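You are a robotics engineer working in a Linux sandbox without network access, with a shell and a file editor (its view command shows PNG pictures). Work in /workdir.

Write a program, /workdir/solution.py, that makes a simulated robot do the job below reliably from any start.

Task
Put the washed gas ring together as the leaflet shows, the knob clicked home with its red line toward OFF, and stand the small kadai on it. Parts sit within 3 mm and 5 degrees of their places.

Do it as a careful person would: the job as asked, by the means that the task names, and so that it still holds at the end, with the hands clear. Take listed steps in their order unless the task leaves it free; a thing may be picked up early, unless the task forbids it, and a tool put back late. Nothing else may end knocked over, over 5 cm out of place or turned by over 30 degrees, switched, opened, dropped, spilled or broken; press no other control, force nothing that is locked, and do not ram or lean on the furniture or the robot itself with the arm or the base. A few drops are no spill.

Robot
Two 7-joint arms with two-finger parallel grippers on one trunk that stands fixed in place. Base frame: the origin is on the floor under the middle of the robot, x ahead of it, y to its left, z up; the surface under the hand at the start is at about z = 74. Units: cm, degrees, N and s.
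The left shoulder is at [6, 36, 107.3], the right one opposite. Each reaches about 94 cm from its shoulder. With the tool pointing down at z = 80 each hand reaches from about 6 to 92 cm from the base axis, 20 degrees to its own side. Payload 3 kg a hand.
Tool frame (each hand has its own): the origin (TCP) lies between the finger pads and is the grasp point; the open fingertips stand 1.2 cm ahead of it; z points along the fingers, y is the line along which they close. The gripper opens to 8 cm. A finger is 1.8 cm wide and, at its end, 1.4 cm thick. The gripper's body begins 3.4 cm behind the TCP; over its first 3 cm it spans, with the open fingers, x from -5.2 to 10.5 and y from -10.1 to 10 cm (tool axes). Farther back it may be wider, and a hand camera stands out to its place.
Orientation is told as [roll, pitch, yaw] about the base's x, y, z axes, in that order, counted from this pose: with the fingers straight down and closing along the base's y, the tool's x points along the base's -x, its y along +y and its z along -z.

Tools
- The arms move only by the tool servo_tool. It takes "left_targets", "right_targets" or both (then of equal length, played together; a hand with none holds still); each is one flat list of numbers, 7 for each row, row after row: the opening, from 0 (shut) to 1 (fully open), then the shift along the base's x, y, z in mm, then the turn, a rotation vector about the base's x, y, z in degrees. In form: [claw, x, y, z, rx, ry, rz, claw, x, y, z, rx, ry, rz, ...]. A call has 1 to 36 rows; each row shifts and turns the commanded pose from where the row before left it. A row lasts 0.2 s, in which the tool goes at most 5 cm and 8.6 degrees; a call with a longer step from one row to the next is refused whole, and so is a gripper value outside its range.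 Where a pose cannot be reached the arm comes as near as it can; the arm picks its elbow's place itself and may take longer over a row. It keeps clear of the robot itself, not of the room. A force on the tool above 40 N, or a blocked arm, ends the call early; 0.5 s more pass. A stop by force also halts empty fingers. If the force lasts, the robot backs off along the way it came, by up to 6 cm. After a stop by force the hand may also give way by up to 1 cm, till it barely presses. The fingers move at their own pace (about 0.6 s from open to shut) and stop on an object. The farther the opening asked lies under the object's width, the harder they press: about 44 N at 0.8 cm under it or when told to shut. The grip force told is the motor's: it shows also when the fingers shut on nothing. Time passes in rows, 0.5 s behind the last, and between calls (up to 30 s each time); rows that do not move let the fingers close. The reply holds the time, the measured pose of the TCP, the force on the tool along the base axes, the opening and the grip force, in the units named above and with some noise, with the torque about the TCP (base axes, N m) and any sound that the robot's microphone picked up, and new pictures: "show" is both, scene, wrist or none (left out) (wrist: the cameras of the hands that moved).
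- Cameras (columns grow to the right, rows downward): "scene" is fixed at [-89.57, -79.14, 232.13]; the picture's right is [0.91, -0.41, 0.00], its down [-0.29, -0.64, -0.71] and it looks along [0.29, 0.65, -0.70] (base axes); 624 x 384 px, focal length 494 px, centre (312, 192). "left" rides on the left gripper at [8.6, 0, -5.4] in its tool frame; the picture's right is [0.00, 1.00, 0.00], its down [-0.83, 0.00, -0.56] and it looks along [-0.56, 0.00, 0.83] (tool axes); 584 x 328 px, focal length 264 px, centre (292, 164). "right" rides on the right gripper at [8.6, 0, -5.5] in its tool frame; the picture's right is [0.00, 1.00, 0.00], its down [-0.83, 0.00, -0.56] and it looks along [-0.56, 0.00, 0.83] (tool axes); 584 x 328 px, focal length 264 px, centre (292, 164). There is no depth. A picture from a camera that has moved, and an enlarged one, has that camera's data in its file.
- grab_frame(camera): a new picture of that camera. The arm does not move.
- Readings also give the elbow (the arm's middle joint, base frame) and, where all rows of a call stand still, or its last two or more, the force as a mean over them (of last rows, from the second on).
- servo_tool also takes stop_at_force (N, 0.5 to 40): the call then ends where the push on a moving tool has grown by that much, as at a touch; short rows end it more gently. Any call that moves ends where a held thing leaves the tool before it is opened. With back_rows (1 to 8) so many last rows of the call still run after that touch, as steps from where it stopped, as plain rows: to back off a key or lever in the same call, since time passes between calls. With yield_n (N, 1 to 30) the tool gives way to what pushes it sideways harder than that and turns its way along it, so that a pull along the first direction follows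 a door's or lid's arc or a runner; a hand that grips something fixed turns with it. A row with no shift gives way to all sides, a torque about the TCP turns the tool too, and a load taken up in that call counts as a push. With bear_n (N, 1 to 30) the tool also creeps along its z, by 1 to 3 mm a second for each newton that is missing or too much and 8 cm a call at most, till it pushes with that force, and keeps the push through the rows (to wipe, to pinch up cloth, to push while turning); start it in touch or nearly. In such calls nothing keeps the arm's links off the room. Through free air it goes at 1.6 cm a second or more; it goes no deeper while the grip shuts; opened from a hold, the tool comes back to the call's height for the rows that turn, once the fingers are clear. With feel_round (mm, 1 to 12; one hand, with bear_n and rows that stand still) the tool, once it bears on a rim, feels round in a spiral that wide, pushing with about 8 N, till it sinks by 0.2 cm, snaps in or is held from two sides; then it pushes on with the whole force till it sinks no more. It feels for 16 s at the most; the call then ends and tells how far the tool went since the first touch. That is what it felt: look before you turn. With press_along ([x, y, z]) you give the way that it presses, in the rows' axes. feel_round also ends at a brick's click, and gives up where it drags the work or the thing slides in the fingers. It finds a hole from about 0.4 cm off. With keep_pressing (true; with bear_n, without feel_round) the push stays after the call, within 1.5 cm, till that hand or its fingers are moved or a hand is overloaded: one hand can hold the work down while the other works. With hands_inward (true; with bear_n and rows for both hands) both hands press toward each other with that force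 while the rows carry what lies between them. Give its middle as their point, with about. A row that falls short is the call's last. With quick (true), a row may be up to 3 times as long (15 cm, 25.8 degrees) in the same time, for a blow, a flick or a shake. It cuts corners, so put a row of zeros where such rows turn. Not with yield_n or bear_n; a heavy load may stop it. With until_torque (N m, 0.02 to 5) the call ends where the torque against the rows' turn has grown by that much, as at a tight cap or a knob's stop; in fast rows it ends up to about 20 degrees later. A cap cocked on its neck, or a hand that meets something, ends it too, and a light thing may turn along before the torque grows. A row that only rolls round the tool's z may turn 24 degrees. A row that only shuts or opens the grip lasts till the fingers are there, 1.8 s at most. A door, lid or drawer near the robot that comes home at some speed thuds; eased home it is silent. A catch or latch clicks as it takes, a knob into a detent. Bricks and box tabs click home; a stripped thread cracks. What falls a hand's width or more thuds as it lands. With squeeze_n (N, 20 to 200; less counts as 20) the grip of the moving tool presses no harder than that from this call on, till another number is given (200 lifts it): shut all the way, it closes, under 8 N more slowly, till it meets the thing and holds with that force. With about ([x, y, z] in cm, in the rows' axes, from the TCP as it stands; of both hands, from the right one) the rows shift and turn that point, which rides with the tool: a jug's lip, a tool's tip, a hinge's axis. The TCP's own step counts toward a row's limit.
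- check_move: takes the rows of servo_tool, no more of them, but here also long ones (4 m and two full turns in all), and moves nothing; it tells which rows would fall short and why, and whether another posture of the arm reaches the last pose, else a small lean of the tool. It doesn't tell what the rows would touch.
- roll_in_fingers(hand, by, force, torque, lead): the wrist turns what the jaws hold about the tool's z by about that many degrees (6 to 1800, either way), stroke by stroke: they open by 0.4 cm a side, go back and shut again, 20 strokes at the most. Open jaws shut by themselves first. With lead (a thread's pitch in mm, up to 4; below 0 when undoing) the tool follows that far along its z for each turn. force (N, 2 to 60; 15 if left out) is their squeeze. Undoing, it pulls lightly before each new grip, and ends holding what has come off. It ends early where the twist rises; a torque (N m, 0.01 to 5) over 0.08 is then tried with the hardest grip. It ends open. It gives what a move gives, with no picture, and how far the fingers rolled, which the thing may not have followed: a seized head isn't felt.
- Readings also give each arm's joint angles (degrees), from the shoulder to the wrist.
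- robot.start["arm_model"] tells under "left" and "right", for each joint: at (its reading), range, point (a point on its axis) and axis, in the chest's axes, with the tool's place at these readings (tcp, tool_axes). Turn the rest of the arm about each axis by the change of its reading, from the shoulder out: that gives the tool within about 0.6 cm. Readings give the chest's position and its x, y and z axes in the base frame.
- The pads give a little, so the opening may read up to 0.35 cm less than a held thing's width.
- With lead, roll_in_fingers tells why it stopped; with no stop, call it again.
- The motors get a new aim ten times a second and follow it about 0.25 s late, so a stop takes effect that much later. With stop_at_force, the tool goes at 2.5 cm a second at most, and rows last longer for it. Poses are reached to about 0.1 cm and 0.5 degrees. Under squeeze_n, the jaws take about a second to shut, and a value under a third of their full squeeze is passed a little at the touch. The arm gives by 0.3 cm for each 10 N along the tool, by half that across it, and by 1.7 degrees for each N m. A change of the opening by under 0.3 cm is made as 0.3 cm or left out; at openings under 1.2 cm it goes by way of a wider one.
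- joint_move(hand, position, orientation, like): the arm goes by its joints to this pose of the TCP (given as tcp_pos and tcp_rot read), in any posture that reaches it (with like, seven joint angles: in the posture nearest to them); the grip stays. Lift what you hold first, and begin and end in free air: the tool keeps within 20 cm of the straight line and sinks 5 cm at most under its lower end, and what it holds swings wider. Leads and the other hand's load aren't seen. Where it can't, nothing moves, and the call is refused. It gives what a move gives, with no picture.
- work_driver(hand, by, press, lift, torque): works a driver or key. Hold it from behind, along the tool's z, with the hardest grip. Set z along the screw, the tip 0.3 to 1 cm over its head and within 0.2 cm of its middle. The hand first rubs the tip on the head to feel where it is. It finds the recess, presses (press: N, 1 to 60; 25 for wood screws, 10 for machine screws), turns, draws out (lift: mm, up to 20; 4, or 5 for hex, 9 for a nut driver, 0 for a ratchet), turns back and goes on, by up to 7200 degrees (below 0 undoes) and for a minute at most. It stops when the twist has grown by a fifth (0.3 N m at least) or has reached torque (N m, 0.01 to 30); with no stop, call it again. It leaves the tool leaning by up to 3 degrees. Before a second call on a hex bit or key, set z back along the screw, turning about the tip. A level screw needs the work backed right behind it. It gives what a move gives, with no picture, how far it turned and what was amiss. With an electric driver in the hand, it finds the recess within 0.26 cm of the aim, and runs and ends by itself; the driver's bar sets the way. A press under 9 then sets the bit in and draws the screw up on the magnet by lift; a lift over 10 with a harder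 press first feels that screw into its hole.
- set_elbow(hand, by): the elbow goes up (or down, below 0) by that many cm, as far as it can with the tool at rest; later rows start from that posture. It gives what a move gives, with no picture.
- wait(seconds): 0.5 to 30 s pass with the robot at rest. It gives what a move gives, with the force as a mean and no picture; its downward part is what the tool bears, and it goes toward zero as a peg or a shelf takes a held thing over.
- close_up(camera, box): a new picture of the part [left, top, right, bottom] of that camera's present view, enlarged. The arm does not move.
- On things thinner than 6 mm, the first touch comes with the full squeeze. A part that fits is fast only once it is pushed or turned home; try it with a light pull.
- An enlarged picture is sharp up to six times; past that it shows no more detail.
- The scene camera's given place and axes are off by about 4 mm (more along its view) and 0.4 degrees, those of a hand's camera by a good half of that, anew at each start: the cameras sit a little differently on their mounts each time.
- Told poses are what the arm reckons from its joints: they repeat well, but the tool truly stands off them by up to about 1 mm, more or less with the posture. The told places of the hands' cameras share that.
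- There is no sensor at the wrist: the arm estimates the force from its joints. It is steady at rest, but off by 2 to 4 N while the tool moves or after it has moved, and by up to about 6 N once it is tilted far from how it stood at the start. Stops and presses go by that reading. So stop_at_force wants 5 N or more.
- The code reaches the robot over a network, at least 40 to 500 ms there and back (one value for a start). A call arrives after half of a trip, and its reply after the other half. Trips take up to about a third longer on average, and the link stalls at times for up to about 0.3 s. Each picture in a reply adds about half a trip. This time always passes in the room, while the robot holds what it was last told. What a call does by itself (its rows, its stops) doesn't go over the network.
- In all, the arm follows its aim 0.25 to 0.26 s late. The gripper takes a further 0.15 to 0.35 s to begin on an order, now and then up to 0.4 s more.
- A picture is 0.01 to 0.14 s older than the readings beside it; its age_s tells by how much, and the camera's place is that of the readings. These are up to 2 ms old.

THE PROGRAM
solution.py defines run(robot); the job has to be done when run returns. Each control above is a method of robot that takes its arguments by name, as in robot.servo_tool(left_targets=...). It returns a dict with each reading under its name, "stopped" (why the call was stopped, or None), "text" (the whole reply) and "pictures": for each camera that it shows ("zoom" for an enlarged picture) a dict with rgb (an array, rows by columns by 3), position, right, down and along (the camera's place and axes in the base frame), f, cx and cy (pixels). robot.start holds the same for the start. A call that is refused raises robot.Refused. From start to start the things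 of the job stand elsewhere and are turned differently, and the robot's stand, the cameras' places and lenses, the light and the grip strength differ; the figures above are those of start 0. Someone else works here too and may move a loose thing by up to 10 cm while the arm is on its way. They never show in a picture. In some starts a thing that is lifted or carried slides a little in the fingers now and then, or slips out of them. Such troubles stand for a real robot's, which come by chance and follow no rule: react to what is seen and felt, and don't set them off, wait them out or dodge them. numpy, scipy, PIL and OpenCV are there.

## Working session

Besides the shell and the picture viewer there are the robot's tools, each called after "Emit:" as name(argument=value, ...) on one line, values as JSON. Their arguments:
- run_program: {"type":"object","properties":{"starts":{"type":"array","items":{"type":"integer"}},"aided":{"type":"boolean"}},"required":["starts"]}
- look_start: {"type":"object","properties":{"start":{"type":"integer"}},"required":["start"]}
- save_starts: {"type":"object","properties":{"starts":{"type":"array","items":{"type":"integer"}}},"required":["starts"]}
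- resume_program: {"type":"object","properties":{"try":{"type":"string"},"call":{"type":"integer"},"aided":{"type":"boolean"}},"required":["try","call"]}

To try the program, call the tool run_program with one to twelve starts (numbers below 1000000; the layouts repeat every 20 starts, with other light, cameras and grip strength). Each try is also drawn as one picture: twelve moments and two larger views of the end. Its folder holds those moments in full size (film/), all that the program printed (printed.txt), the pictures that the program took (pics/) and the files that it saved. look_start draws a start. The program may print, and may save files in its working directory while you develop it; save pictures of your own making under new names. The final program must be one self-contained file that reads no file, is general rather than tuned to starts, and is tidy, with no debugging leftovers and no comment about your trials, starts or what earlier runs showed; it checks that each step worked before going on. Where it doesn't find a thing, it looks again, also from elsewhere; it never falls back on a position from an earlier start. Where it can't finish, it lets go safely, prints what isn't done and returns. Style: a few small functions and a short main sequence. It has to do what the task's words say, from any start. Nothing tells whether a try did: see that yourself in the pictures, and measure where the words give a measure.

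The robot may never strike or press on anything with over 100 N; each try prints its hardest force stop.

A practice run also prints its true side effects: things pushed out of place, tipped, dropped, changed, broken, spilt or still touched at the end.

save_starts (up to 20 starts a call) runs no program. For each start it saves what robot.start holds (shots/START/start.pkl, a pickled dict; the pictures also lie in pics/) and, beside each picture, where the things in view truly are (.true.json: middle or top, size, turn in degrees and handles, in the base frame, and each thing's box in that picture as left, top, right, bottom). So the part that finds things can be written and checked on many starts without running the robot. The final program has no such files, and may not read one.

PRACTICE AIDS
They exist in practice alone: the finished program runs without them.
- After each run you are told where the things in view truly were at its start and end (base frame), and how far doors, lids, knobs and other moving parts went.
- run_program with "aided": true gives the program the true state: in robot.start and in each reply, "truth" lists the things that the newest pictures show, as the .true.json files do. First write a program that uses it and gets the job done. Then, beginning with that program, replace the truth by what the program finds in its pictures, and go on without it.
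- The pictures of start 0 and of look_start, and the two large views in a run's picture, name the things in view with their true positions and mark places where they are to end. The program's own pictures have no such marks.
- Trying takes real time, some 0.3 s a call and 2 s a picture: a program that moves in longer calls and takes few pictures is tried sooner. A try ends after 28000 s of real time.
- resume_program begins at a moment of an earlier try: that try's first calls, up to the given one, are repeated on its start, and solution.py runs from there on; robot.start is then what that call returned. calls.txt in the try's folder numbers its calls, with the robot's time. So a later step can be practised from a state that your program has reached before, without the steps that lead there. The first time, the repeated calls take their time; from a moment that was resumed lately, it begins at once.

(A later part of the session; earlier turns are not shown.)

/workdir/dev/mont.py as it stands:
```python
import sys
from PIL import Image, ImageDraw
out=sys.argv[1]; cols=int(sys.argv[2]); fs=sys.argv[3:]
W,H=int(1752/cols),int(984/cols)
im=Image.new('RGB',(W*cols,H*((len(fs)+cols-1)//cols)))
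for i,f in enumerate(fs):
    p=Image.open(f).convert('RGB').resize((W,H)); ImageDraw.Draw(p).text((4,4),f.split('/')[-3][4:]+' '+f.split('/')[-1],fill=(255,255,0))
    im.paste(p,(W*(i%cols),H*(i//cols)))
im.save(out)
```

```bash
cd /workdir; sed -n 1,420p solution.py
```

```text
"""Put the gas ring together as the leaflet shows and stand the kadai on it.

Units are cm and degrees; a pose is a 4 x 4 matrix in the base frame. Things are
found by fitting their edges to the pictures of the hand cameras.
"""
from contextlib import suppress
from copy import copy
from itertools import product
from operator import itemgetter

import cv2
import numpy as np
from numpy.linalg import inv, norm
from scipy.ndimage import map_coordinates
from scipy.optimize import least_squares
from scipy.spatial.transform import Rotation


# ---------------------------------------------------------------- geometry


def pose(x=0.0, y=0.0, z=0.0, roll=0.0, pitch=0.0, yaw=0.0):
    matrix = np.eye(4)
    matrix[:3, :3] = Rotation.from_euler("xyz", [roll, pitch, yaw], degrees=True).as_matrix()
    matrix[:3, 3] = x, y, z
    return matrix


def apply(matrix, points):
    return np.asarray(points) @ matrix[:3, :3].T + matrix[:3, 3]


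def shifted(place, shifts):
    """The place moved by each of the shifts (base axes)."""
    places = np.tile(place, (len(shifts), 1, 1))
    places[:, :3, 3] += shifts
    return places


def raised(place, height):
    return pose(z=height) @ place


def upright(place):
    return pose(*place[:3, 3], yaw=yaw_of(place))


def distance(place, other):
    return norm(place[:3, 3] - other[:3, 3])


def bearing_of(vector):
    return np.degrees(np.arctan2(vector[1], vector[0]))


def yaw_of(matrix):
    return bearing_of(matrix[:, 0])


def tilt_of(matrix):
    return np.degrees(np.arccos(np.clip(matrix[2, 2], -1, 1)))


def wrap(angle, period=360):
    return (angle + period / 2) % period - period / 2


def span(reach, step):
    return np.arange(-round(reach / step), round(reach / step) + 1) * step


def grid(xs, ys, zs=(0,)):
    return np.stack(np.meshgrid(xs, ys, zs), -1).reshape(-1, 3)


def ring(radius, z, x=0.0, y=0.0):
    """A level circle as an edge: an array of short strokes (n, 2, 3)."""
    count = int(np.clip(14 * radius, 12, 120))
    angle = np.linspace(0, 2 * np.pi, count, endpoint=False)[:, None] + [0, 0.01]
    return np.stack([x + radius * np.cos(angle), y + radius * np.sin(angle), z + 0 * angle], -1)


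def line(start, end, count=8):
    """A straight edge as an array of short strokes (n, 2, 3)."""
    share = (np.arange(count)[:, None] + [0.5, 0.51]) / count
    return np.add(start, share[..., None] * np.subtract(end, start))


def copies(edges, count):
    """The edges repeated evenly round the z axis."""
    return np.vstack([apply(pose(yaw=360 * k / count), edges) for k in range(count)])


def tube(inner, outer, bottom, top, x=0.0, y=0.0):
    return x, y, 0, 0, inner or -1, outer, bottom, top


def block(x0, x1, y0, y1, bottom, top):
    return (x0 + x1) / 2, (y0 + y1) / 2, abs(x1 - x0) / 2 - 0.1, abs(y1 - y0) / 2 - 0.1, -1, 0.1, bottom, top


def side_gap(solid, points):
    """How far the points lie outside the outline of a tube or block."""
    out = norm(np.maximum(abs(points[..., :2] - solid[:2]) - solid[2:4], 0), axis=-1)
    return np.maximum(out - solid[5], solid[4] - out)


def hidden(points, eye, solids, place, margin):
    """Which of the points the solids at this place hide from the eye."""
    points, behind = apply(inv(place), points), np.zeros(len(points), bool)
    rays = apply(inv(place), eye) - points + 1e-6
    across = norm(rays[:, :2], axis=1)
    for solid in np.array(solids):
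        enters, leaves = np.sort((solid[6:, None] - points[:, 2]) / rays[:, 2], axis=0)
        nearest = ((solid[:2] - points[:, :2]) * rays[:, :2]).sum(1) / across ** 2
        half = (norm(solid[2:4]) + solid[5] + margin) / across
        first, last = np.maximum(enters, nearest - half).clip(0.005), np.minimum(leaves, nearest + half).clip(None, 1)
        crossings = points + np.linspace(first, last, 10)[1:, :, None] * rays
        behind |= (side_gap(solid, crossings) < margin).any(0) & (first < last)
    return behind


# ---------------------------------------------------------------- the things

TABLE_Z, PLATE_Z = 74.0, 80.0
TRAY_FLOOR, TRAY_RIM = 0.4, 1.3                 # over the table
BURNER, SPINDLE = (12.59, 4.21), (0, -3.3)    # on the stove, from its red dot


def tint(rgb, weights, low, high):
    """From 0 to 1, how strongly a colour leans the given way, whatever its brightness."""
    return np.clip((np.log(rgb + 12) @ np.float32(weights) - low) / (high - low), 0, 1)


def red(rgb):
    return tint(rgb, (1, -1.5, 0.5), 0.25, 0.5)


def brass(rgb):
    return tint(rgb, (-0.7, 1.7, -1), 0.15, 0.3)


def tray_colour(rgb):
    return tint(rgb, (-1, 0.5, 0.5), 0.06, 0.2)


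def plain(rgb):
    return 1 - np.maximum(brass(rgb), tray_colour(rgb))


class Shape:
    """A thing in its own frame: origin in the middle of its foot, z up."""

    def __init__(self, name, solids, circles, details=(), outline=(), underside=None,
                 colour=plain, patch=None, share=0.5, period=0):
        self.name = name
        self.bodies = [(solids, pose())]                    # tubes and blocks, the widest first
        self.radius, self.waist = solids[0][5], np.mean(solids[0][6:])
        self.circles = circles                              # edges round the z axis
        self.sharp = np.array([*circles, *details])         # edges to measure by
        self.edges = np.array([*self.sharp, *outline])      # edges to know it by
        walls = [ring(solid[5], solid[7], *solid[:2]) for solid in solids if not solid[2]]
        self.points = np.vstack([self.edges, *walls])[:, 0]             # points to keep clear of
        self.patch, self.colour, self.share = patch, colour, share      # points, a share of which have the colour
        self.period = period                                # the turn after which it looks the same; 0 if round
        self.underside = None if underside is None else Shape(
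            name, solids, underside, colour=plain if colour is red else colour, patch=patch * (1, 1, 0))

    def face(self, place, eye):
        """The shape as it looks from there."""
        return self.underside if self.underside and apply(inv(place), eye)[2] < self.waist else self

    def lies(self, step):
        """Ways in which it may come to lie after a fall, as poses about the middle of its waist."""
        step, most = (step, 180) if self.underside else (step / 2.5, 40)
        return [pose(yaw=yaw) @ pose(roll=tilt) @ pose(z=-self.waist) for tilt in np.arange(0, most + 1, step)
                for yaw in np.linspace(0, 360, int(360 * np.sin(np.radians(tilt)) / step) or 1, endpoint=False)]

    def lowest(self, place):
        return min(place[2, 3], apply(place, self.points)[:, 2].min())

    def bodies_at(self, place):
        return [(solids, place @ where) for solids, where in self.bodies]

    def attach(self, part, place):
        """From now on the part at this place counts as a piece of the shape."""
        self.bodies = self.bodies + part.bodies_at(place)
        self.points = np.vstack([self.points, apply(place, part.points)])
        if part is not DRIP_TRAY:       # it mirrors the things on it, which blurs its edges
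            def joined(own, new):
                covered = hidden(own[:, 0], apply(place, (0, 0, 30)), *self.bodies[-1], 0)
                return np.vstack([own[~covered], apply(place, new)])

            self.sharp, self.edges = joined(self.sharp, part.sharp), joined(self.edges, part.edges)


def rings(*sizes, at=(0, 0)):
    return np.vstack([ring(radius, z, *at) for radius, z in sizes])


def loop(*corners, count=8):
    return np.vstack([line(a, b, count) for a, b in zip(corners, corners[1:])])


def rectangle(x, y, z):
    return copies(loop((x, -y, z), (x, y, z), (-x, y, z), count=36), 2)


def handle(side):
    """One edge of the tube that a handle of the kadai is bent from."""
    arms = [line((way * (2.37 + side), 9.2, 5.05), (way * (2.2 + side), 10.8, 5.62), 5) for way in (-1, 1)]
    return np.vstack(arms + [line((-1.4, 11.4 + side, 5.8), (1.4, 11.4 + side, 5.8), 5)])


CASE = block(-3, 22.6, -7.4, 15.8, TABLE_Z - PLATE_Z, -0.3)
DOT, WASHER = rings((0.555, 0.03)), rings((1.1, 0.29), at=SPINDLE)
STOVE = Shape(
    "stove",
    [CASE, tube(0, 2.3, 0, 1.1, *BURNER), tube(0, 1.0, 1.2, 2.2, *BURNER), tube(0, 0.3, 0, 1.6, *SPINDLE)],
    DOT,
    np.vstack([rings((2.3, 0), (2.08, 1.22), (0.646, 2.42), (0.646, 2.42), at=BURNER), WASHER]),
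    rectangle(12.8, 11.6, 0) + (9.85, 4.2, 0),
    colour=red, patch=ring(0.25, 0), period=360)
DRIP_TRAY = Shape(
    "drip tray",
    [tube(7.0, 7.55, 0.2, 0.95), tube(2.4, 7.0, 0, 0.2), tube(2.4, 2.9, 0.2, 1.05)],
    rings((7.56, 1.0), (2.38, 1.09), (3.1, 0.25)),
    patch=ring(5, 0.3)[::8])
BASE = Shape(
    "burner base",
    [tube(1.07, 2.7, 0.5, 1.6), tube(1.07, 1.85, 1.6, 2.1), tube(1.07, 2.2, 0.15, 0.5)],
    rings((1.058, 2.2), (1.695, 2.2), (1.85, 2.05), (1.85, 1.6), (2.695, 1.6), (2.695, 0.5)),
    underside=rings((2.24, 0), (1.19, 0), (1.07, 0.15), (2.695, 0.5), (2.695, 1.6)),
    patch=ring(2.1, 1.6)[::2])
FLAME_RING = Shape(
    "flame ring",
    [tube(1.92, 2.9, 0, 1.3)],
    rings((1.91, 1.3), (2.895, 1.3), (2.89, 0.02)),
    underside=rings((2.04, 0), (1.92, 0.15), (2.89, 0.02), (2.895, 1.3)),
    colour=brass, patch=ring(2.4, 1.3)[::2])
TOP = Shape(
    "burner top",
    [tube(0, 2.95, 0.6, 1.2), tube(0, 1.7, 0.1, 0.6)],
    rings((2.9, 1.23), (2.94, 0.6)),
    underside=rings((1.85, 0.19), (1.67, 0), (2.94, 0.6), (2.9, 1.23)),
    patch=rings((1, 1.4), (2.4, 1.4))[::2])
POT_REST = Shape(
    "pot rest",
    [tube(7.75, 8.5, 0, 0.7), *[block(3.6 * way, 9.2 * way, -0.2, 0.2, 4.8, 6) for way in (-1, 1)],
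     *[block(-0.2, 0.2, 3.6 * way, 9.2 * way, 4.8, 6) for way in (-1, 1)]],
    rings((7.74, 0.7), (8.49, 0.7)),
    copies(np.vstack([line((3.8, y, 5.98), (9, y, 5.98)) for y in (-0.185, 0.185)]), 4),
    patch=ring(8.15, 0.7)[::8], period=90)
RED_LINE = np.vstack([line((0.1, y, 2.44), (1.25, y, 2.44), 12) for y in (-0.187, 0.187)])
KNOB = Shape(
    "knob",
    [tube(0, 1.9, 0, 0.48), tube(0, 1.48, 0.48, 2.2)],
    rings((1.89, 0), (1.89, 0.49), (1.53, 0.49), (1.39, 2.24)),
    RED_LINE,
    underside=rings((0.46, 0), (1.89, 0), (1.89, 0.49), (1.39, 2.24)),
    colour=red, patch=copies(ring(0.8, 2.44)[:1], 24), share=0.06, period=360)
KADAI = Shape(
    "kadai",
    [tube(0, 8.6, 4, 5), tube(0, 8.1, 2.5, 4), tube(0, 7.2, 0.5, 2.5), block(-2.8, 2.8, -12, 12, 4.9, 5)],
    rings((8.47, 5.14), *[(8.665, 5.14)] * 3),       # the outer edge of its rim shows better and counts more
    copies(np.vstack([handle(-0.22), handle(0.22)]), 2),
    patch=ring(4, 0.2)[::8], period=180)


class Step:
    """One picture of the leaflet."""

    def __init__(self, part, seat, grips, width, opening, leeway=0.6, hover=8, peek=(0, 0, 8), press=0):
        self.part = part
        self.seat = seat            # where it belongs, in the stove's frame
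        self.grips = grips          # poses of the hand in the part's frame
        self.width = width          # what the fingers close on
        self.opening = opening      # how wide they come down
        self.leeway = leeway        # how much less deep they may go
        self.hover = hover          # from how far back the hand sees the whole part
        self.peek = peek            # shift of the hand from where it sees the seat past the part
        self.press = press          # the most that it may be pushed with, if it clicks home


def grips_round(z):
    return [pose(z=z, yaw=yaw) for yaw in range(0, 360, 10)]


PRONG_GRIPS = [pose(yaw=yaw) @ pose(-6.5, 0, 5.4) for yaw in range(0, 360, 90)]
FLAT_GRIPS = [pose(z=1.95, yaw=yaw) for yaw in np.arange(22.5, 360, 45)]
WALL_GRIPS = [pose(yaw=side + way * yaw) @ pose(0, 7.84, 3.5, roll=-19) @ pose(yaw=90 - 90 * way)
              for side, way, yaw in product((90, 270), (1, -1), (-56.25, -33.75, -11.25, 11.25))]
STEPS = [
    Step(DRIP_TRAY, pose(*BURNER), grips_round(1.7), 5.55, 8, leeway=0.3, peek=(-5.5, 0, 5)),
    Step(BASE, pose(*BURNER, 1.2), grips_round(1.7), 5.3, 6.8),
    Step(FLAME_RING, pose(*BURNER, 2.8), grips_round(1.5), 5.75, 7.1, leeway=0.7),
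    Step(TOP, pose(*BURNER, 3.5), grips_round(1.7), 5.8, 7.2, leeway=0.45),
    Step(POT_REST, pose(*BURNER, yaw=45), PRONG_GRIPS, 0.4, 2.8),
    Step(KNOB, pose(*SPINDLE, 0.3, yaw=90), FLAT_GRIPS, 2.7, 4.2, leeway=0.8, press=34),
    Step(KADAI, pose(*BURNER, 6), WALL_GRIPS, 0.3, 2.8, hover=15, peek=(4, 0, 6)),
]


# ---------------------------------------------------------------- seeing

RANDOM = np.random.default_rng(0)


class Picture:
    """One picture together with the pose of the camera that took it and the bodies of the fingers in it."""

    def __init__(self, data, camera, fingers=()):
        self.camera, self.eye, self.fingers = camera, camera[:3, 3], fingers
        self.f, self.centre = data["f"], np.array([data["cx"], data["cy"]]) - 0.5
        self.rgb = data["rgb"].astype(np.float32)
        self.colours = {colour: colour(self.rgb) for colour in (red, brass, plain)}
        self.soft = cv2.GaussianBlur(np.sqrt(self.rgb), (0, 0), 1.0)
        gx, gy = np.gradient(self.soft, axis=(1, 0))
        xx, yy, xy = (gx * gx).sum(2), (gy * gy).sum(2), (gx * gy).sum(2)
        slope = xx + yy + 1e-6
        disc = cv2.getStructuringElement(cv2.MORPH_ELLIPSE, (5, 5))
        ridge = cv2.morphologyEx(slope ** 0.5, cv2.MORPH_TOPHAT, disc) ** 2
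        weight = ridge / (ridge + 0.002 + 0.04 * slope) / slope       # shading and highlights make no ridges
        self.grain = cv2.GaussianBlur(np.dstack([xx - yy, 2 * xy]) * weight[..., None], (0, 0), 1.0)

    def pixels(self, points):
        seen = apply(inv(self.camera), points)
        return self.centre + self.f * seen[..., :2] / np.maximum(seen[..., 2:], 0.1)

    def shows(self, points, margin=4):
        pixels = self.pixels(points)
        return ((pixels > margin) & (pixels < np.array(self.rgb.shape[1::-1]) - margin)).all(-1)

    def pixel_size(self, place):
        return distance(place, self.camera) / self.f

    def traces(self, points, places):
        """Columns and rows at which the points of a thing show, for each of many places of it."""
        seen = np.float32(inv(self.camera)[:3] @ places) @ np.float32(np.c_[points, np.ones(len(points))].T)
        scale = np.float32(self.f) / np.maximum(seen[:, 2], 0.1)
        return seen[:, 0] * scale + np.float32(self.centre[0]), seen[:, 1] * scale + np.float32(self.centre[1])

    def agreement(self, edges, places):
        """For each place, how well the picture shows these edges (1 at best)."""
        scores = []
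        for some in batches(places):
            (u, v), (u1, v1) = self.traces(edges[:, 0], some), self.traces(edges[:, 1], some)
            a, b, grain = u1 - u, v1 - v, cv2.remap(self.grain, u, v, cv2.INTER_LINEAR)
            along = (b * b - a * a) * grain[..., 0] - 2 * a * b * grain[..., 1]
            scores.append((along / (a * a + b * b + 1e-9)).mean(1))
        return np.concatenate(scores)

    def colour_match(self, shape, places):
        """For each place, how well the picture shows the shape's colour (1 at best)."""
        shares = [cv2.remap(self.colours[shape.colour], *self.traces(shape.patch[:, 0], some), cv2.INTER_LINEAR).mean(1)
                  for some in batches(places)]
        return 0.2 + 0.8 * np.minimum(np.concatenate(shares) / shape.share, 1)

    def visible(self, edges, shape, place, others):
        """Those of the shape's edges that are in view; others are the bodies of other things."""
        points = apply(place, edges[:, 0])
        clear = self.shows(points)
        for bodies, margin in ((shape.bodies_at(place), -0.03), ([*others, *self.fingers], 0.15)):
            for body in bodies:
                clear &= ~hidden(points, self.eye, *body, margin)
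        return edges[clear]

    def nearest_edges(self, strokes, reach):
        """For each stroke, the strongest edge within reach pixels across it: pixel, normal, weight."""
        start, end = self.pixels(strokes).transpose(1, 0, 2)
        normal = (end - start)[:, ::-1] * [1, -1] / norm(end - start, axis=1)[:, None]
        steps = span(reach + 1, 0.5)
        across = (start[:, None] + steps[:, None] * normal[:, None]).astype(np.float32)
        profile = cv2.remap(self.soft, across, None, cv2.INTER_LINEAR, borderMode=cv2.BORDER_REPLICATE)
        slope, steps = norm(profile[:, 2:] - profile[:, :-2], axis=2), steps[2:-2]
        before, here, after = slope[:, :-2], slope[:, 1:-1], slope[:, 2:]
        peaks = here * (here > before) * (here >= after)
        best = np.arange(len(start)), (np.sqrt(peaks) * np.exp(-(steps / reach) ** 2)).argmax(1)
        fine = 0.25 * (before - after)[best] / np.minimum((before - 2 * here + after)[best], -1e-6)
        offset = steps[best[1]] + np.clip(fine, -0.25, 0.25)
        return start + offset[:, None] * normal, normal, np.clip(peaks[best] / 0.3, 0, 1)


def batches(places):
    return np.array_split(places, len(places) // 2000 + 1)


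def views_of(pictures, shape, place, others, kind="sharp"):
    """Pairs of a picture and the edges of this kind that it should show of the shape at about this place."""
    views = [(picture, picture.visible(getattr(shape.face(place, picture.eye), kind), shape, place, others))
             for picture in pictures]
    return [(picture, edges) for picture, edges in views if len(edges) >= 10]


def agreement(views, places):
    scores = [picture.agreement(edges, places) for picture, edges in views]
    return np.average(scores, axis=0, weights=[len(edges) for _, edges in views])


def climb(views, guess, spread, pivot=None):
    """The pose that agrees best with the views, out of many drawn ever closer round the best so far.

    The spread tells how far it may be shifted along and turned about the axes of the pivot (or its own).
    """
    pivot, places = guess if pivot is None else pivot, guess[None]
    for scale, count in ((1, 20000), (0.3, 6000), (0.1, 4000)):
        count //= len(views) ** 2
        changes = RANDOM.normal(size=(count, 6)) * spread * scale * RANDOM.uniform(0.3, 1.2, (count, 1)) ** 2
        moves = shifted(pose(), changes[:, :3])
        moves[:, :3, :3] = Rotation.from_rotvec(changes[:, 3:], degrees=True).as_matrix()
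        places = pivot @ moves @ inv(pivot) @ places[RANDOM.integers(len(places), size=count)]
        scores = agreement(views, places) - 0.04 * norm(places[:, :3, 3] - guess[:3, 3], axis=1)
        places = places[np.argsort(scores)[-40:]]
    return places[-1]


def fit(views, guess, slack, pivot=None):
    """The pose close to the guess that lays the edges on the pictures; the slack is told like a spread."""
    pivot, change = guess if pivot is None else pivot, np.zeros(6)
```

Emit:
run_program(starts=[1324,1325,1326,1327,1328,1329,1330,1331,1332,1333,1334,1335])

```text
start 1324: the program ran to its end; ended at 452 s after 279 calls; force stops 0; side effects: none; picture: runs/059_start1324/film.png
truly, at the start (base frame, cm): single gas ring middle [46.1, 12.5, 78.2], turned -82.0 degrees; round drip tray middle [38.7, 48.8, 75.0], turned -92.0 degrees; grey burner base middle [42.1, -12.9, 75.5], turned 88.0 degrees; brass flame ring middle [34.4, -8.6, 75.0], turned -83.0 degrees; black burner top middle [41.5, -20.2, 75.1], turned -90.0 degrees; four prong pot rest middle [55.1, 39.3, 77.4], turned -92.0 degrees; small aluminium kadai middle [55.0, -17.0, 77.5], turned -90.0 degrees; black gas ring knob middle [33.1, -34.5, 75.2], turned 98.0 degrees; gas ring leaflet middle [78.3, 11.8, 87.3], turned -89.0 degrees; teal drying tray middle [47.0, -17.0, 74.6], turned -90.0 degrees; yellow napkin middle [66.1, -45.9, 74.6], its own corners [[58.7, -45.8, 74.1], [48.4, -55.4, 74.2], [67.1, -39.7, 74.2], [85.5, -39.3, 74.9]], 54% lying open; blue drying tray middle [47.6, 43.2, 74.6], turned -92.0 degrees
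truly, at the end (base frame, cm): single gas ring middle [46.1, 12.5, 78.2], turned -82.0 degrees; round drip tray middle [48.9, 13.0, 80.6], turned -86.0 degrees; grey burner base middle [48.9, 12.9, 82.3], turned 93.0 degrees; brass flame ring middle [48.8, 12.9, 83.5], turned -81.0 degrees; black burner top middle [48.8, 12.9, 84.2], turned -85.0 degrees; four prong pot rest middle [48.9, 13.1, 83.0], turned -82.0 degrees; small aluminium kadai middle [48.9, 12.8, 89.1], turned -82.0 degrees; black gas ring knob middle [37.4, 3.8, 81.5], turned -82.0 degrees; blue drying tray middle [47.7, 43.2, 74.6], turned -92.0 degrees
the part has slipped out of the fingers

start 1325: the program ran to its end; ended at 347 s after 231 calls; force stops 0; side effects: none; picture: runs/059_start1325/film.png
truly, at the start (base frame, cm): single gas ring middle [42.9, 28.3, 78.2], turned -88.0 degrees; round drip tray middle [38.8, 68.0, 75.0], turned -91.0 degrees; grey burner base middle [41.9, 4.0, 75.5], turned 89.0 degrees; brass flame ring middle [33.8, 7.3, 75.0], turned 9.0 degrees; black burner top middle [40.8, -4.5, 75.1], turned -91.0 degrees; four prong pot rest middle [55.6, 59.0, 77.4], turned -91.0 degrees; small aluminium kadai middle [54.4, -1.6, 77.5], turned -91.0 degrees; black gas ring knob middle [39.8, -13.0, 75.6], turned -154.0 degrees; teal drying tray middle [46.4, -1.4, 74.6], turned -91.0 degrees; gas ring leaflet middle [78.0, 28.0, 87.3], turned -90.0 degrees
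truly, at the end (base frame, cm): single gas ring middle [42.9, 28.3, 78.2], turned -88.0 degrees; round drip tray middle [45.7, 28.4, 80.6], turned -90.0 degrees; four prong pot rest middle [45.6, 28.4, 83.0], turned -88.0 degrees; small aluminium kadai middle [45.6, 28.4, 89.1], turned -88.0 degrees; black gas ring knob middle [33.3, 20.4, 81.5], turned -89.0 degrees; blue drying tray middle [48.0, 62.7, 74.6], turned -91.0 degrees

start 1326: the program ran to its end; ended at 312 s after 233 calls; force stops 0; side effects: none; picture: runs/059_start1326/film.png
truly, at the start (base frame, cm): single gas ring middle [44.9, 12.6, 78.2], turned -96.0 degrees; round drip tray middle [38.1, 48.4, 75.0], turned -93.0 degrees; grey burner base middle [41.5, -8.2, 75.5], turned -90.0 degrees; brass flame ring middle [34.5, -14.2, 75.0], turned -90.0 degrees; black burner top middle [41.5, -20.2, 75.1], turned -90.0 degrees; four prong pot rest middle [54.4, 38.8, 77.4], turned -93.0 degrees; small aluminium kadai middle [55.0, -17.0, 77.5], turned -90.0 degrees; black gas ring knob middle [37.3, -33.1, 75.2], turned -66.0 degrees; gas ring leaflet middle [78.0, 14.5, 87.3], turned -91.0 degrees; teal drying tray middle [47.0, -17.0, 74.6], turned -90.0 degrees; yellow napkin middle [66.1, -45.9, 74.6], its own corners [[58.7, -45.8, 74.1], [48.4, -55.4, 74.2], [67.1, -39.7, 74.2], [85.5, -39.3, 74.9]], 54% lying open; blue drying tray middle [47.0, 42.8, 74.6], turned -93.0 degrees
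truly, at the end (base frame, cm): single gas ring middle [44.9, 12.6, 78.2], turned -96.0 degrees; round drip tray middle [47.6, 12.3, 80.6], turned -96.0 degrees; grey burner base middle [47.7, 12.4, 82.3], turned -99.0 degrees; brass flame ring middle [47.6, 12.3, 83.5], turned -95.0 degrees; black burner top middle [47.6, 12.4, 84.2], turned -99.0 degrees; four prong pot rest middle [47.6, 12.3, 83.0], turned -97.0 degrees; small aluminium kadai middle [47.7, 12.4, 89.1], turned -97.0 degrees; black gas ring knob middle [34.3, 6.3, 81.5], turned -97.0 degrees; blue drying tray middle [47.0, 42.8, 74.6], turned -93.0 degrees

start 1327: the program ran to its end; ended at 407 s after 265 calls; force stops 0; side effects: none; picture: runs/059_start1327/film.png
truly, at the start (base frame, cm): single gas ring middle [66.5, 8.0, 78.2], turned -101.0 degrees; round drip tray middle [54.3, 47.4, 75.0], turned -90.0 degrees; grey burner base middle [56.5, -13.2, 75.5], turned -90.0 degrees; brass flame ring middle [49.5, -19.2, 75.0], turned -90.0 degrees; black burner top middle [56.5, -25.2, 75.1], turned -90.0 degrees; four prong pot rest middle [71.0, 38.6, 77.4], turned -90.0 degrees; small aluminium kadai middle [70.0, -22.0, 77.5], turned -90.0 degrees; black gas ring knob middle [60.4, -38.8, 75.2], turned 173.0 degrees; teal drying tray middle [62.0, -22.0, 74.6], turned -90.0 degrees; blue drying tray middle [63.4, 42.2, 74.6], turned -90.0 degrees
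truly, at the end (base frame, cm): single gas ring middle [66.5, 8.0, 78.2], turned -101.0 degrees; round drip tray middle [69.2, 7.4, 80.6], turned -102.0 degrees; grey burner base middle [69.2, 7.4, 82.3], turned -100.0 degrees; brass flame ring middle [69.2, 7.4, 83.5], turned -100.0 degrees; black burner top middle [69.3, 7.4, 84.2], turned -99.0 degrees; four prong pot rest middle [69.3, 7.4, 83.0], turned -102.0 degrees; small aluminium kadai middle [69.3, 7.3, 89.1], turned -103.0 degrees; black gas ring knob middle [55.4, 2.5, 81.5], turned -101.0 degrees
the burner top has been moved

start 1328: the program ran to its end; ended at 325 s after 233 calls; force stops 0; side effects: none; picture: runs/059_start1328/film.png
truly, at the start (base frame, cm): single gas ring middle [50.8, 14.0, 78.2], turned -83.0 degrees; round drip tray middle [36.0, 49.4, 75.0], turned -88.0 degrees; grey burner base middle [41.9, -7.3, 75.5], turned -87.0 degrees; brass flame ring middle [34.5, -12.2, 75.0], turned -97.0 degrees; black burner top middle [42.5, -19.2, 75.1], turned -87.0 degrees; four prong pot rest middle [53.1, 41.3, 77.4], turned -88.0 degrees; small aluminium kadai middle [55.8, -15.4, 77.5], turned -87.0 degrees; black gas ring knob middle [32.2, -34.3, 75.2], turned -89.0 degrees; gas ring leaflet middle [78.0, 13.0, 87.3], turned -90.0 degrees; teal drying tray middle [47.8, -15.8, 74.6], turned -87.0 degrees; yellow napkin middle [66.1, -46.0, 74.6], its own corners [[58.6, -45.8, 74.1], [48.4, -55.4, 74.2], [67.1, -39.8, 74.2], [85.5, -39.3, 74.9]], 54% lying open; blue drying tray middle [45.4, 44.6, 74.6], turned -88.0 degrees
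truly, at the end (base frame, cm): single gas ring middle [50.8, 14.0, 78.2], turned -83.0 degrees; round drip tray middle [53.6, 14.3, 80.6], turned -82.0 degrees; grey burner base middle [53.6, 14.4, 82.3], turned -80.0 degrees; brass flame ring middle [53.5, 14.4, 83.5], turned -90.0 degrees; black burner top middle [53.6, 14.4, 84.2], turned -78.0 degrees; four prong pot rest middle [53.6, 14.3, 83.0], turned -83.0 degrees; small aluminium kadai middle [53.6, 14.4, 89.1], turned -84.0 degrees; black gas ring knob middle [41.9, 5.4, 81.5], turned -84.0 degrees; blue drying tray middle [45.4, 44.6, 74.6], turned -88.0 degrees

start 1329: the program ran to its end; ended at 492 s after 255 calls; force stops 0; side effects: none; picture: runs/059_start1329/film.png
truly, at the start (base frame, cm): single gas ring middle [57.3, 18.4, 78.2], turned -176.0 degrees; round drip tray middle [42.9, 58.6, 75.0], turned -97.0 degrees; grey burner base middle [46.5, -3.2, 75.5], turned -90.0 degrees; brass flame ring middle [38.5, -7.9, 75.0], turned -170.0 degrees; black burner top middle [46.5, -15.2, 75.1], turned -90.0 degrees; four prong pot rest middle [58.5, 47.9, 77.4], turned -97.0 degrees; small aluminium kadai middle [60.0, -12.0, 77.5], turned -90.0 degrees; black gas ring knob middle [37.0, -20.6, 75.6], turned -50.0 degrees; teal drying tray middle [52.0, -12.0, 74.6], turned -90.0 degrees; gas ring leaflet middle [81.2, 9.3, 87.3], turned -90.0 degrees
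truly, at the end (base frame, cm): single gas ring middle [57.3, 18.4, 78.2], turned -176.0 degrees; round drip tray middle [57.4, 15.6, 80.6], turned -92.0 degrees; four prong pot rest middle [57.4, 15.7, 83.0], turned -86.0 degrees; small aluminium kadai middle [57.5, 15.6, 89.1], turned 3.0 degrees; black gas ring knob middle [49.2, 27.7, 81.5], turned -177.0 degrees; blue drying tray middle [51.4, 52.4, 74.6], turned -97.0 degrees
the kadai has been moved

start 1330: the program ran to its end; ended at 320 s after 227 calls; force stops 0; side effects: none; picture: runs/059_start1330/film.png
truly, at the start (base frame, cm): single gas ring middle [54.0, 22.9, 78.2], turned -84.0 degrees; round drip tray middle [46.7, 60.5, 75.0], turned -93.0 degrees; grey burner base middle [51.9, 2.9, 75.5], turned -90.0 degrees; brass flame ring middle [44.9, -3.1, 75.0], turned -90.0 degrees; black burner top middle [51.9, -9.1, 75.1], turned -90.0 degrees; four prong pot rest middle [63.0, 50.9, 77.4], turned -93.0 degrees; small aluminium kadai middle [65.4, -5.9, 77.5], turned -90.0 degrees; black gas ring knob middle [43.7, -16.5, 75.6], turned -4.0 degrees; blue drying tray middle [55.6, 54.8, 74.6], turned -93.0 degrees; teal drying tray middle [57.4, -5.9, 74.6], turned -90.0 degrees
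truly, at the end (base frame, cm): single gas ring middle [54.0, 22.9, 78.2], turned -84.0 degrees; round drip tray middle [56.8, 23.2, 80.6], turned -85.0 degrees; brass flame ring middle [56.8, 23.2, 83.5], turned -83.0 degrees; four prong pot rest middle [56.8, 23.2, 83.0], turned -84.0 degrees; small aluminium kadai middle [56.8, 23.2, 89.1], turned -83.0 degrees; black gas ring knob middle [45.0, 14.4, 81.5], turned -84.0 degrees; blue drying tray middle [55.6, 54.8, 74.6], turned -93.0 degrees

start 1331: the program ran to its end; ended at 450 s after 299 calls; force stops 0; side effects: none; picture: runs/059_start1331/film.png
truly, at the start (base frame, cm): single gas ring middle [45.5, 13.2, 78.2], turned 100.0 degrees; grey burner base middle [42.5, -9.0, 75.5], turned -95.0 degrees; brass flame ring middle [35.0, -14.4, 75.0], turned -95.0 degrees; black burner top middle [41.5, -21.0, 75.1], turned -95.0 degrees; four prong pot rest middle [54.4, 40.3, 77.4], turned -93.0 degrees; small aluminium kadai middle [55.2, -18.9, 77.5], turned -95.0 degrees; black gas ring knob middle [34.6, -28.3, 75.6], turned 110.0 degrees; teal drying tray middle [47.2, -18.3, 74.6], turned -95.0 degrees; gas ring leaflet middle [78.0, 13.0, 87.3], turned -90.0 degrees; yellow napkin middle [66.1, -46.0, 74.6], its own corners [[58.6, -45.8, 74.1], [48.4, -55.4, 74.2], [67.1, -39.8, 74.2], [85.5, -39.3, 74.9]], 54% lying open
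truly, at the end (base frame, cm): single gas ring middle [45.5, 13.2, 78.2], turned 100.0 degrees; round drip tray middle [42.7, 12.6, 80.6], turned -115.0 degrees; brass flame ring middle [42.7, 12.7, 83.5], turned -80.0 degrees; black burner top middle [42.6, 12.6, 84.2], turned -88.0 degrees; four prong pot rest middle [42.7, 12.8, 83.0], turned -79.0 degrees; small aluminium kadai middle [42.6, 12.7, 89.1], turned -78.0 degrees; blue drying tray middle [47.0, 44.3, 74.6], turned -93.0 degrees
the part has slipped out of the fingers
the part has slipped out of the fingers

start 1332: the program ran to its end; ended at 412 s after 226 calls; force stops 0; side effects: none; picture: runs/059_start1332/film.png
truly, at the start (base frame, cm): single gas ring middle [55.8, 23.3, 78.2], turned -80.0 degrees; round drip tray middle [42.5, 59.8, 75.0], turned -92.0 degrees; grey burner base middle [47.9, 1.0, 75.5], turned -94.0 degrees; brass flame ring middle [40.5, -4.5, 75.0], turned -94.0 degrees; black burner top middle [47.1, -10.9, 75.1], turned -94.0 degrees; four prong pot rest middle [58.9, 50.3, 77.4], turned -92.0 degrees; small aluminium kadai middle [60.8, -8.7, 77.5], turned -94.0 degrees; black gas ring knob middle [45.8, -19.3, 75.6], turned 49.0 degrees; teal drying tray middle [52.8, -8.1, 74.6], turned -94.0 degrees; gas ring leaflet middle [83.0, 23.0, 87.3], turned -90.0 degrees; blue drying tray middle [51.5, 54.2, 74.6], turned -92.0 degrees; yellow napkin middle [71.1, -35.9, 74.6], its own corners [[63.7, -35.8, 74.1], [53.4, -45.4, 74.2], [72.1, -29.7, 74.2], [90.5, -29.3, 74.9]], 54% lying open
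truly, at the end (base frame, cm): single gas ring middle [55.8, 23.3, 78.2], turned -80.0 degrees; round drip tray middle [58.4, 23.8, 80.6], turned -80.0 degrees; grey burner base middle [58.5, 23.9, 82.3], turned -85.0 degrees; brass flame ring middle [58.5, 23.9, 83.5], turned -84.0 degrees; black burner top middle [58.5, 24.0, 84.2], turned -115.0 degrees; four prong pot rest middle [58.4, 23.9, 83.0], turned -80.0 degrees; small aluminium kadai middle [58.5, 23.9, 89.1], turned -79.0 degrees; black gas ring knob middle [47.5, 14.2, 81.5], turned -79.0 degrees; blue drying tray middle [51.5, 54.2, 74.6], turned -92.0 degrees

start 1333: the program ran to its end; ended at 662 s after 361 calls; force stops 0; side effects: none; picture: runs/059_start1333/film.png
truly, at the start (base frame, cm): single gas ring middle [56.1, 27.8, 78.2], turned -85.0 degrees; round drip tray middle [41.8, 62.4, 75.0], turned -86.0 degrees; grey burner base middle [47.1, 6.5, 75.5], turned -91.0 degrees; brass flame ring middle [40.0, 0.7, 75.0], turned -91.0 degrees; black burner top middle [46.9, -5.5, 75.1], turned -91.0 degrees; four prong pot rest middle [59.2, 54.9, 77.4], turned -86.0 degrees; small aluminium kadai middle [60.4, -2.6, 77.5], turned -91.0 degrees; black gas ring knob middle [37.9, -13.4, 75.6], turned 179.0 degrees; teal drying tray middle [52.4, -2.4, 74.6], turned -91.0 degrees; blue drying tray middle [51.4, 58.0, 74.6], turned -86.0 degrees; gas ring leaflet middle [82.9, 31.3, 87.3], turned -88.0 degrees; yellow napkin middle [71.1, -30.9, 74.6], its own corners [[63.7, -30.8, 74.1], [53.4, -40.4, 74.2], [72.1, -24.7, 74.2], [90.5, -24.3, 74.9]], 54% lying open
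truly, at the end (base frame, cm): single gas ring middle [56.1, 27.8, 78.2], turned -85.0 degrees; round drip tray middle [58.8, 28.0, 80.6], turned -80.0 degrees; four prong pot rest middle [58.9, 28.1, 83.0], turned -85.0 degrees; small aluminium kadai middle [58.9, 28.1, 89.1], turned -85.0 degrees; black gas ring knob middle [47.0, 19.5, 81.5], turned -85.0 degrees; blue drying tray middle [51.4, 58.0, 74.6], turned -86.0 degrees
the part has slipped out of the fingers
the part has slipped out of the fingers
the part has slipped out of the fingers
the part has slipped out of the fingers

start 1334: the program ran to its end; ended at 338 s after 238 calls; force stops 0; side effects: none; picture: runs/059_start1334/film.png
truly, at the start (base frame, cm): single gas ring middle [43.6, 8.5, 78.2], turned -88.0 degrees; round drip tray middle [37.4, 43.6, 75.0], turned -90.0 degrees; grey burner base middle [42.0, -11.9, 75.5], turned -88.0 degrees; brass flame ring middle [35.3, -18.2, 75.0], turned -88.0 degrees; black burner top middle [42.5, -23.9, 75.1], turned -88.0 degrees; four prong pot rest middle [54.2, 34.9, 77.4], turned -90.0 degrees; small aluminium kadai middle [55.9, -20.2, 77.5], turned -88.0 degrees; black gas ring knob middle [37.1, -39.3, 75.2], turned 36.0 degrees; gas ring leaflet middle [77.9, 13.0, 87.3], turned -90.0 degrees; teal drying tray middle [47.9, -20.5, 74.6], turned -88.0 degrees; yellow napkin middle [66.1, -51.0, 74.6], its own corners [[58.6, -50.8, 74.1], [48.4, -60.4, 74.2], [67.1, -44.8, 74.2], [85.5, -44.3, 74.9]], 54% lying open
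truly, at the end (base frame, cm): single gas ring middle [43.6, 8.5, 78.2], turned -88.0 degrees; round drip tray middle [46.4, 8.6, 80.6], turned -85.0 degrees; grey burner base middle [46.5, 8.6, 82.3], turned -86.0 degrees; brass flame ring middle [46.5, 8.7, 83.5], turned -87.0 degrees; black burner top middle [46.5, 8.6, 84.2], turned -86.0 degrees; four prong pot rest middle [46.5, 8.7, 83.0], turned -88.0 degrees; small aluminium kadai middle [46.3, 8.5, 89.1], turned -88.0 degrees; black gas ring knob middle [34.1, 0.6, 81.5], turned -88.0 degrees; blue drying tray middle [46.6, 38.4, 74.6], turned -90.0 degrees

start 1335: the program ran to its end; ended at 332 s after 234 calls; force stops 0; side effects: none; picture: runs/059_start1335/film.png
truly, at the start (base frame, cm): single gas ring middle [60.1, 24.1, 78.2], turned -91.0 degrees; round drip tray middle [53.8, 62.5, 75.0], turned -91.0 degrees; grey burner base middle [52.3, 3.8, 75.5], turned -144.0 degrees; brass flame ring middle [49.5, -4.2, 75.0], turned -90.0 degrees; black burner top middle [56.5, -10.2, 75.1], turned -90.0 degrees; four prong pot rest middle [70.3, 53.3, 77.4], turned -91.0 degrees; small aluminium kadai middle [70.0, -7.0, 77.5], turned -90.0 degrees; black gas ring knob middle [54.8, -24.4, 75.2], turned -60.0 degrees; teal drying tray middle [62.0, -7.0, 74.6], turned -90.0 degrees; yellow napkin middle [81.1, -35.9, 74.6], its own corners [[73.7, -35.8, 74.1], [63.4, -45.4, 74.2], [82.1, -29.7, 74.2], [100.5, -29.3, 74.9]], 54% lying open; gas ring leaflet middle [92.7, 23.5, 87.3], turned -90.0 degrees; blue drying tray middle [62.8, 57.1, 74.6], turned -91.0 degrees
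truly, at the end (base frame, cm): single gas ring middle [60.1, 24.1, 78.2], turned -91.0 degrees; round drip tray middle [62.8, 24.0, 80.6], turned -94.0 degrees; four prong pot rest middle [62.9, 24.1, 83.0], turned -91.0 degrees; small aluminium kadai middle [62.9, 24.1, 89.1], turned -90.0 degrees; black gas ring knob middle [50.2, 16.8, 81.5], turned -92.0 degrees
```

```bash
cd /workdir; sh dev/ends.sh 059 17 dev/m1.png 4; python3 dev/stack.py 059; ls -la dev/m1.png dev/m2.png; cat dev/ends.sh; cat dev/stack.py
```

```text
-rw-r--r-- 1 agent agent 1846025 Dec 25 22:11 dev/m1.png
-rw-r--r-- 1 agent agent  960376 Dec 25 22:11 dev/m2.png
# ends.sh RUN index out : one picture per try, counted from the end
fs=""; for d in runs/$1_*; do fs="$fs $d/pics/$(ls $d/pics | grep png | tail -$2 | head -1)"; done; python3 dev/mont.py $3 ${4:-3} $fs
# crop of the burner in each try's look after the pot rest is set (last look that has the burner large in view before the knob)
import glob,json,numpy as np,sys
from PIL import Image, ImageDraw
B={0:(53.2,29.3),1:(50.1,17.2),2:(69.4,18.6),3:(56.2,12.1),4:(48.9,12.9),5:(45.7,28.4),6:(47.7,12.3),7:(69.2,7.5),8:(53.6,14.3),9:(57.5,15.6),10:(56.8,23.2),11:(42.7,12.7),12:(58.6,23.8),13:(58.9,28.1),14:(46.4,8.6),15:(62.9,24.1),16:(51,23.6),17:(49.8,12.3),18:(51.7,27.1),19:(56.3,23.6)}
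ds=sorted(glob.glob('runs/'+sys.argv[1]+'_*'))
im=Image.new('RGB',(292*6,292*2))
for i,d in enumerate(ds):
    n=int(d.split('start')[1]); P=np.array([*B[n%20],83.3]); c=[]
    for j in sorted(glob.glob(d+'/pics/*.json'))[:-12]:
        if 'zoom' in j or 'scene' in j: continue
        k=json.load(open(j)); v=P-k['position']; z=v@k['along']
        u,w=k['cx']+k['f']*(v@k['right'])/z,k['cy']+k['f']*(v@k['down'])/z
        if z>0 and 60<u<524 and 40<w<230 and 93<k['position'][2]<100.5 and np.hypot(*v[:2])<17: c.append((j,u,w,k['f']*5/z))
    j,u,w,r=c[-1]
    p=Image.open(j[:-4]+'png').convert('RGB').crop((u-r,w-r,u+r,w+r)).resize((292,292),Image.LANCZOS)
    ImageDraw.Draw(p).text((4,4),'%d %s'%(n,j.split('/')[-1][:3]),fill=(255,255,0)); im.paste(p,(292*(i%6),292*(i//6)))
im.save('dev/m2.png')
```

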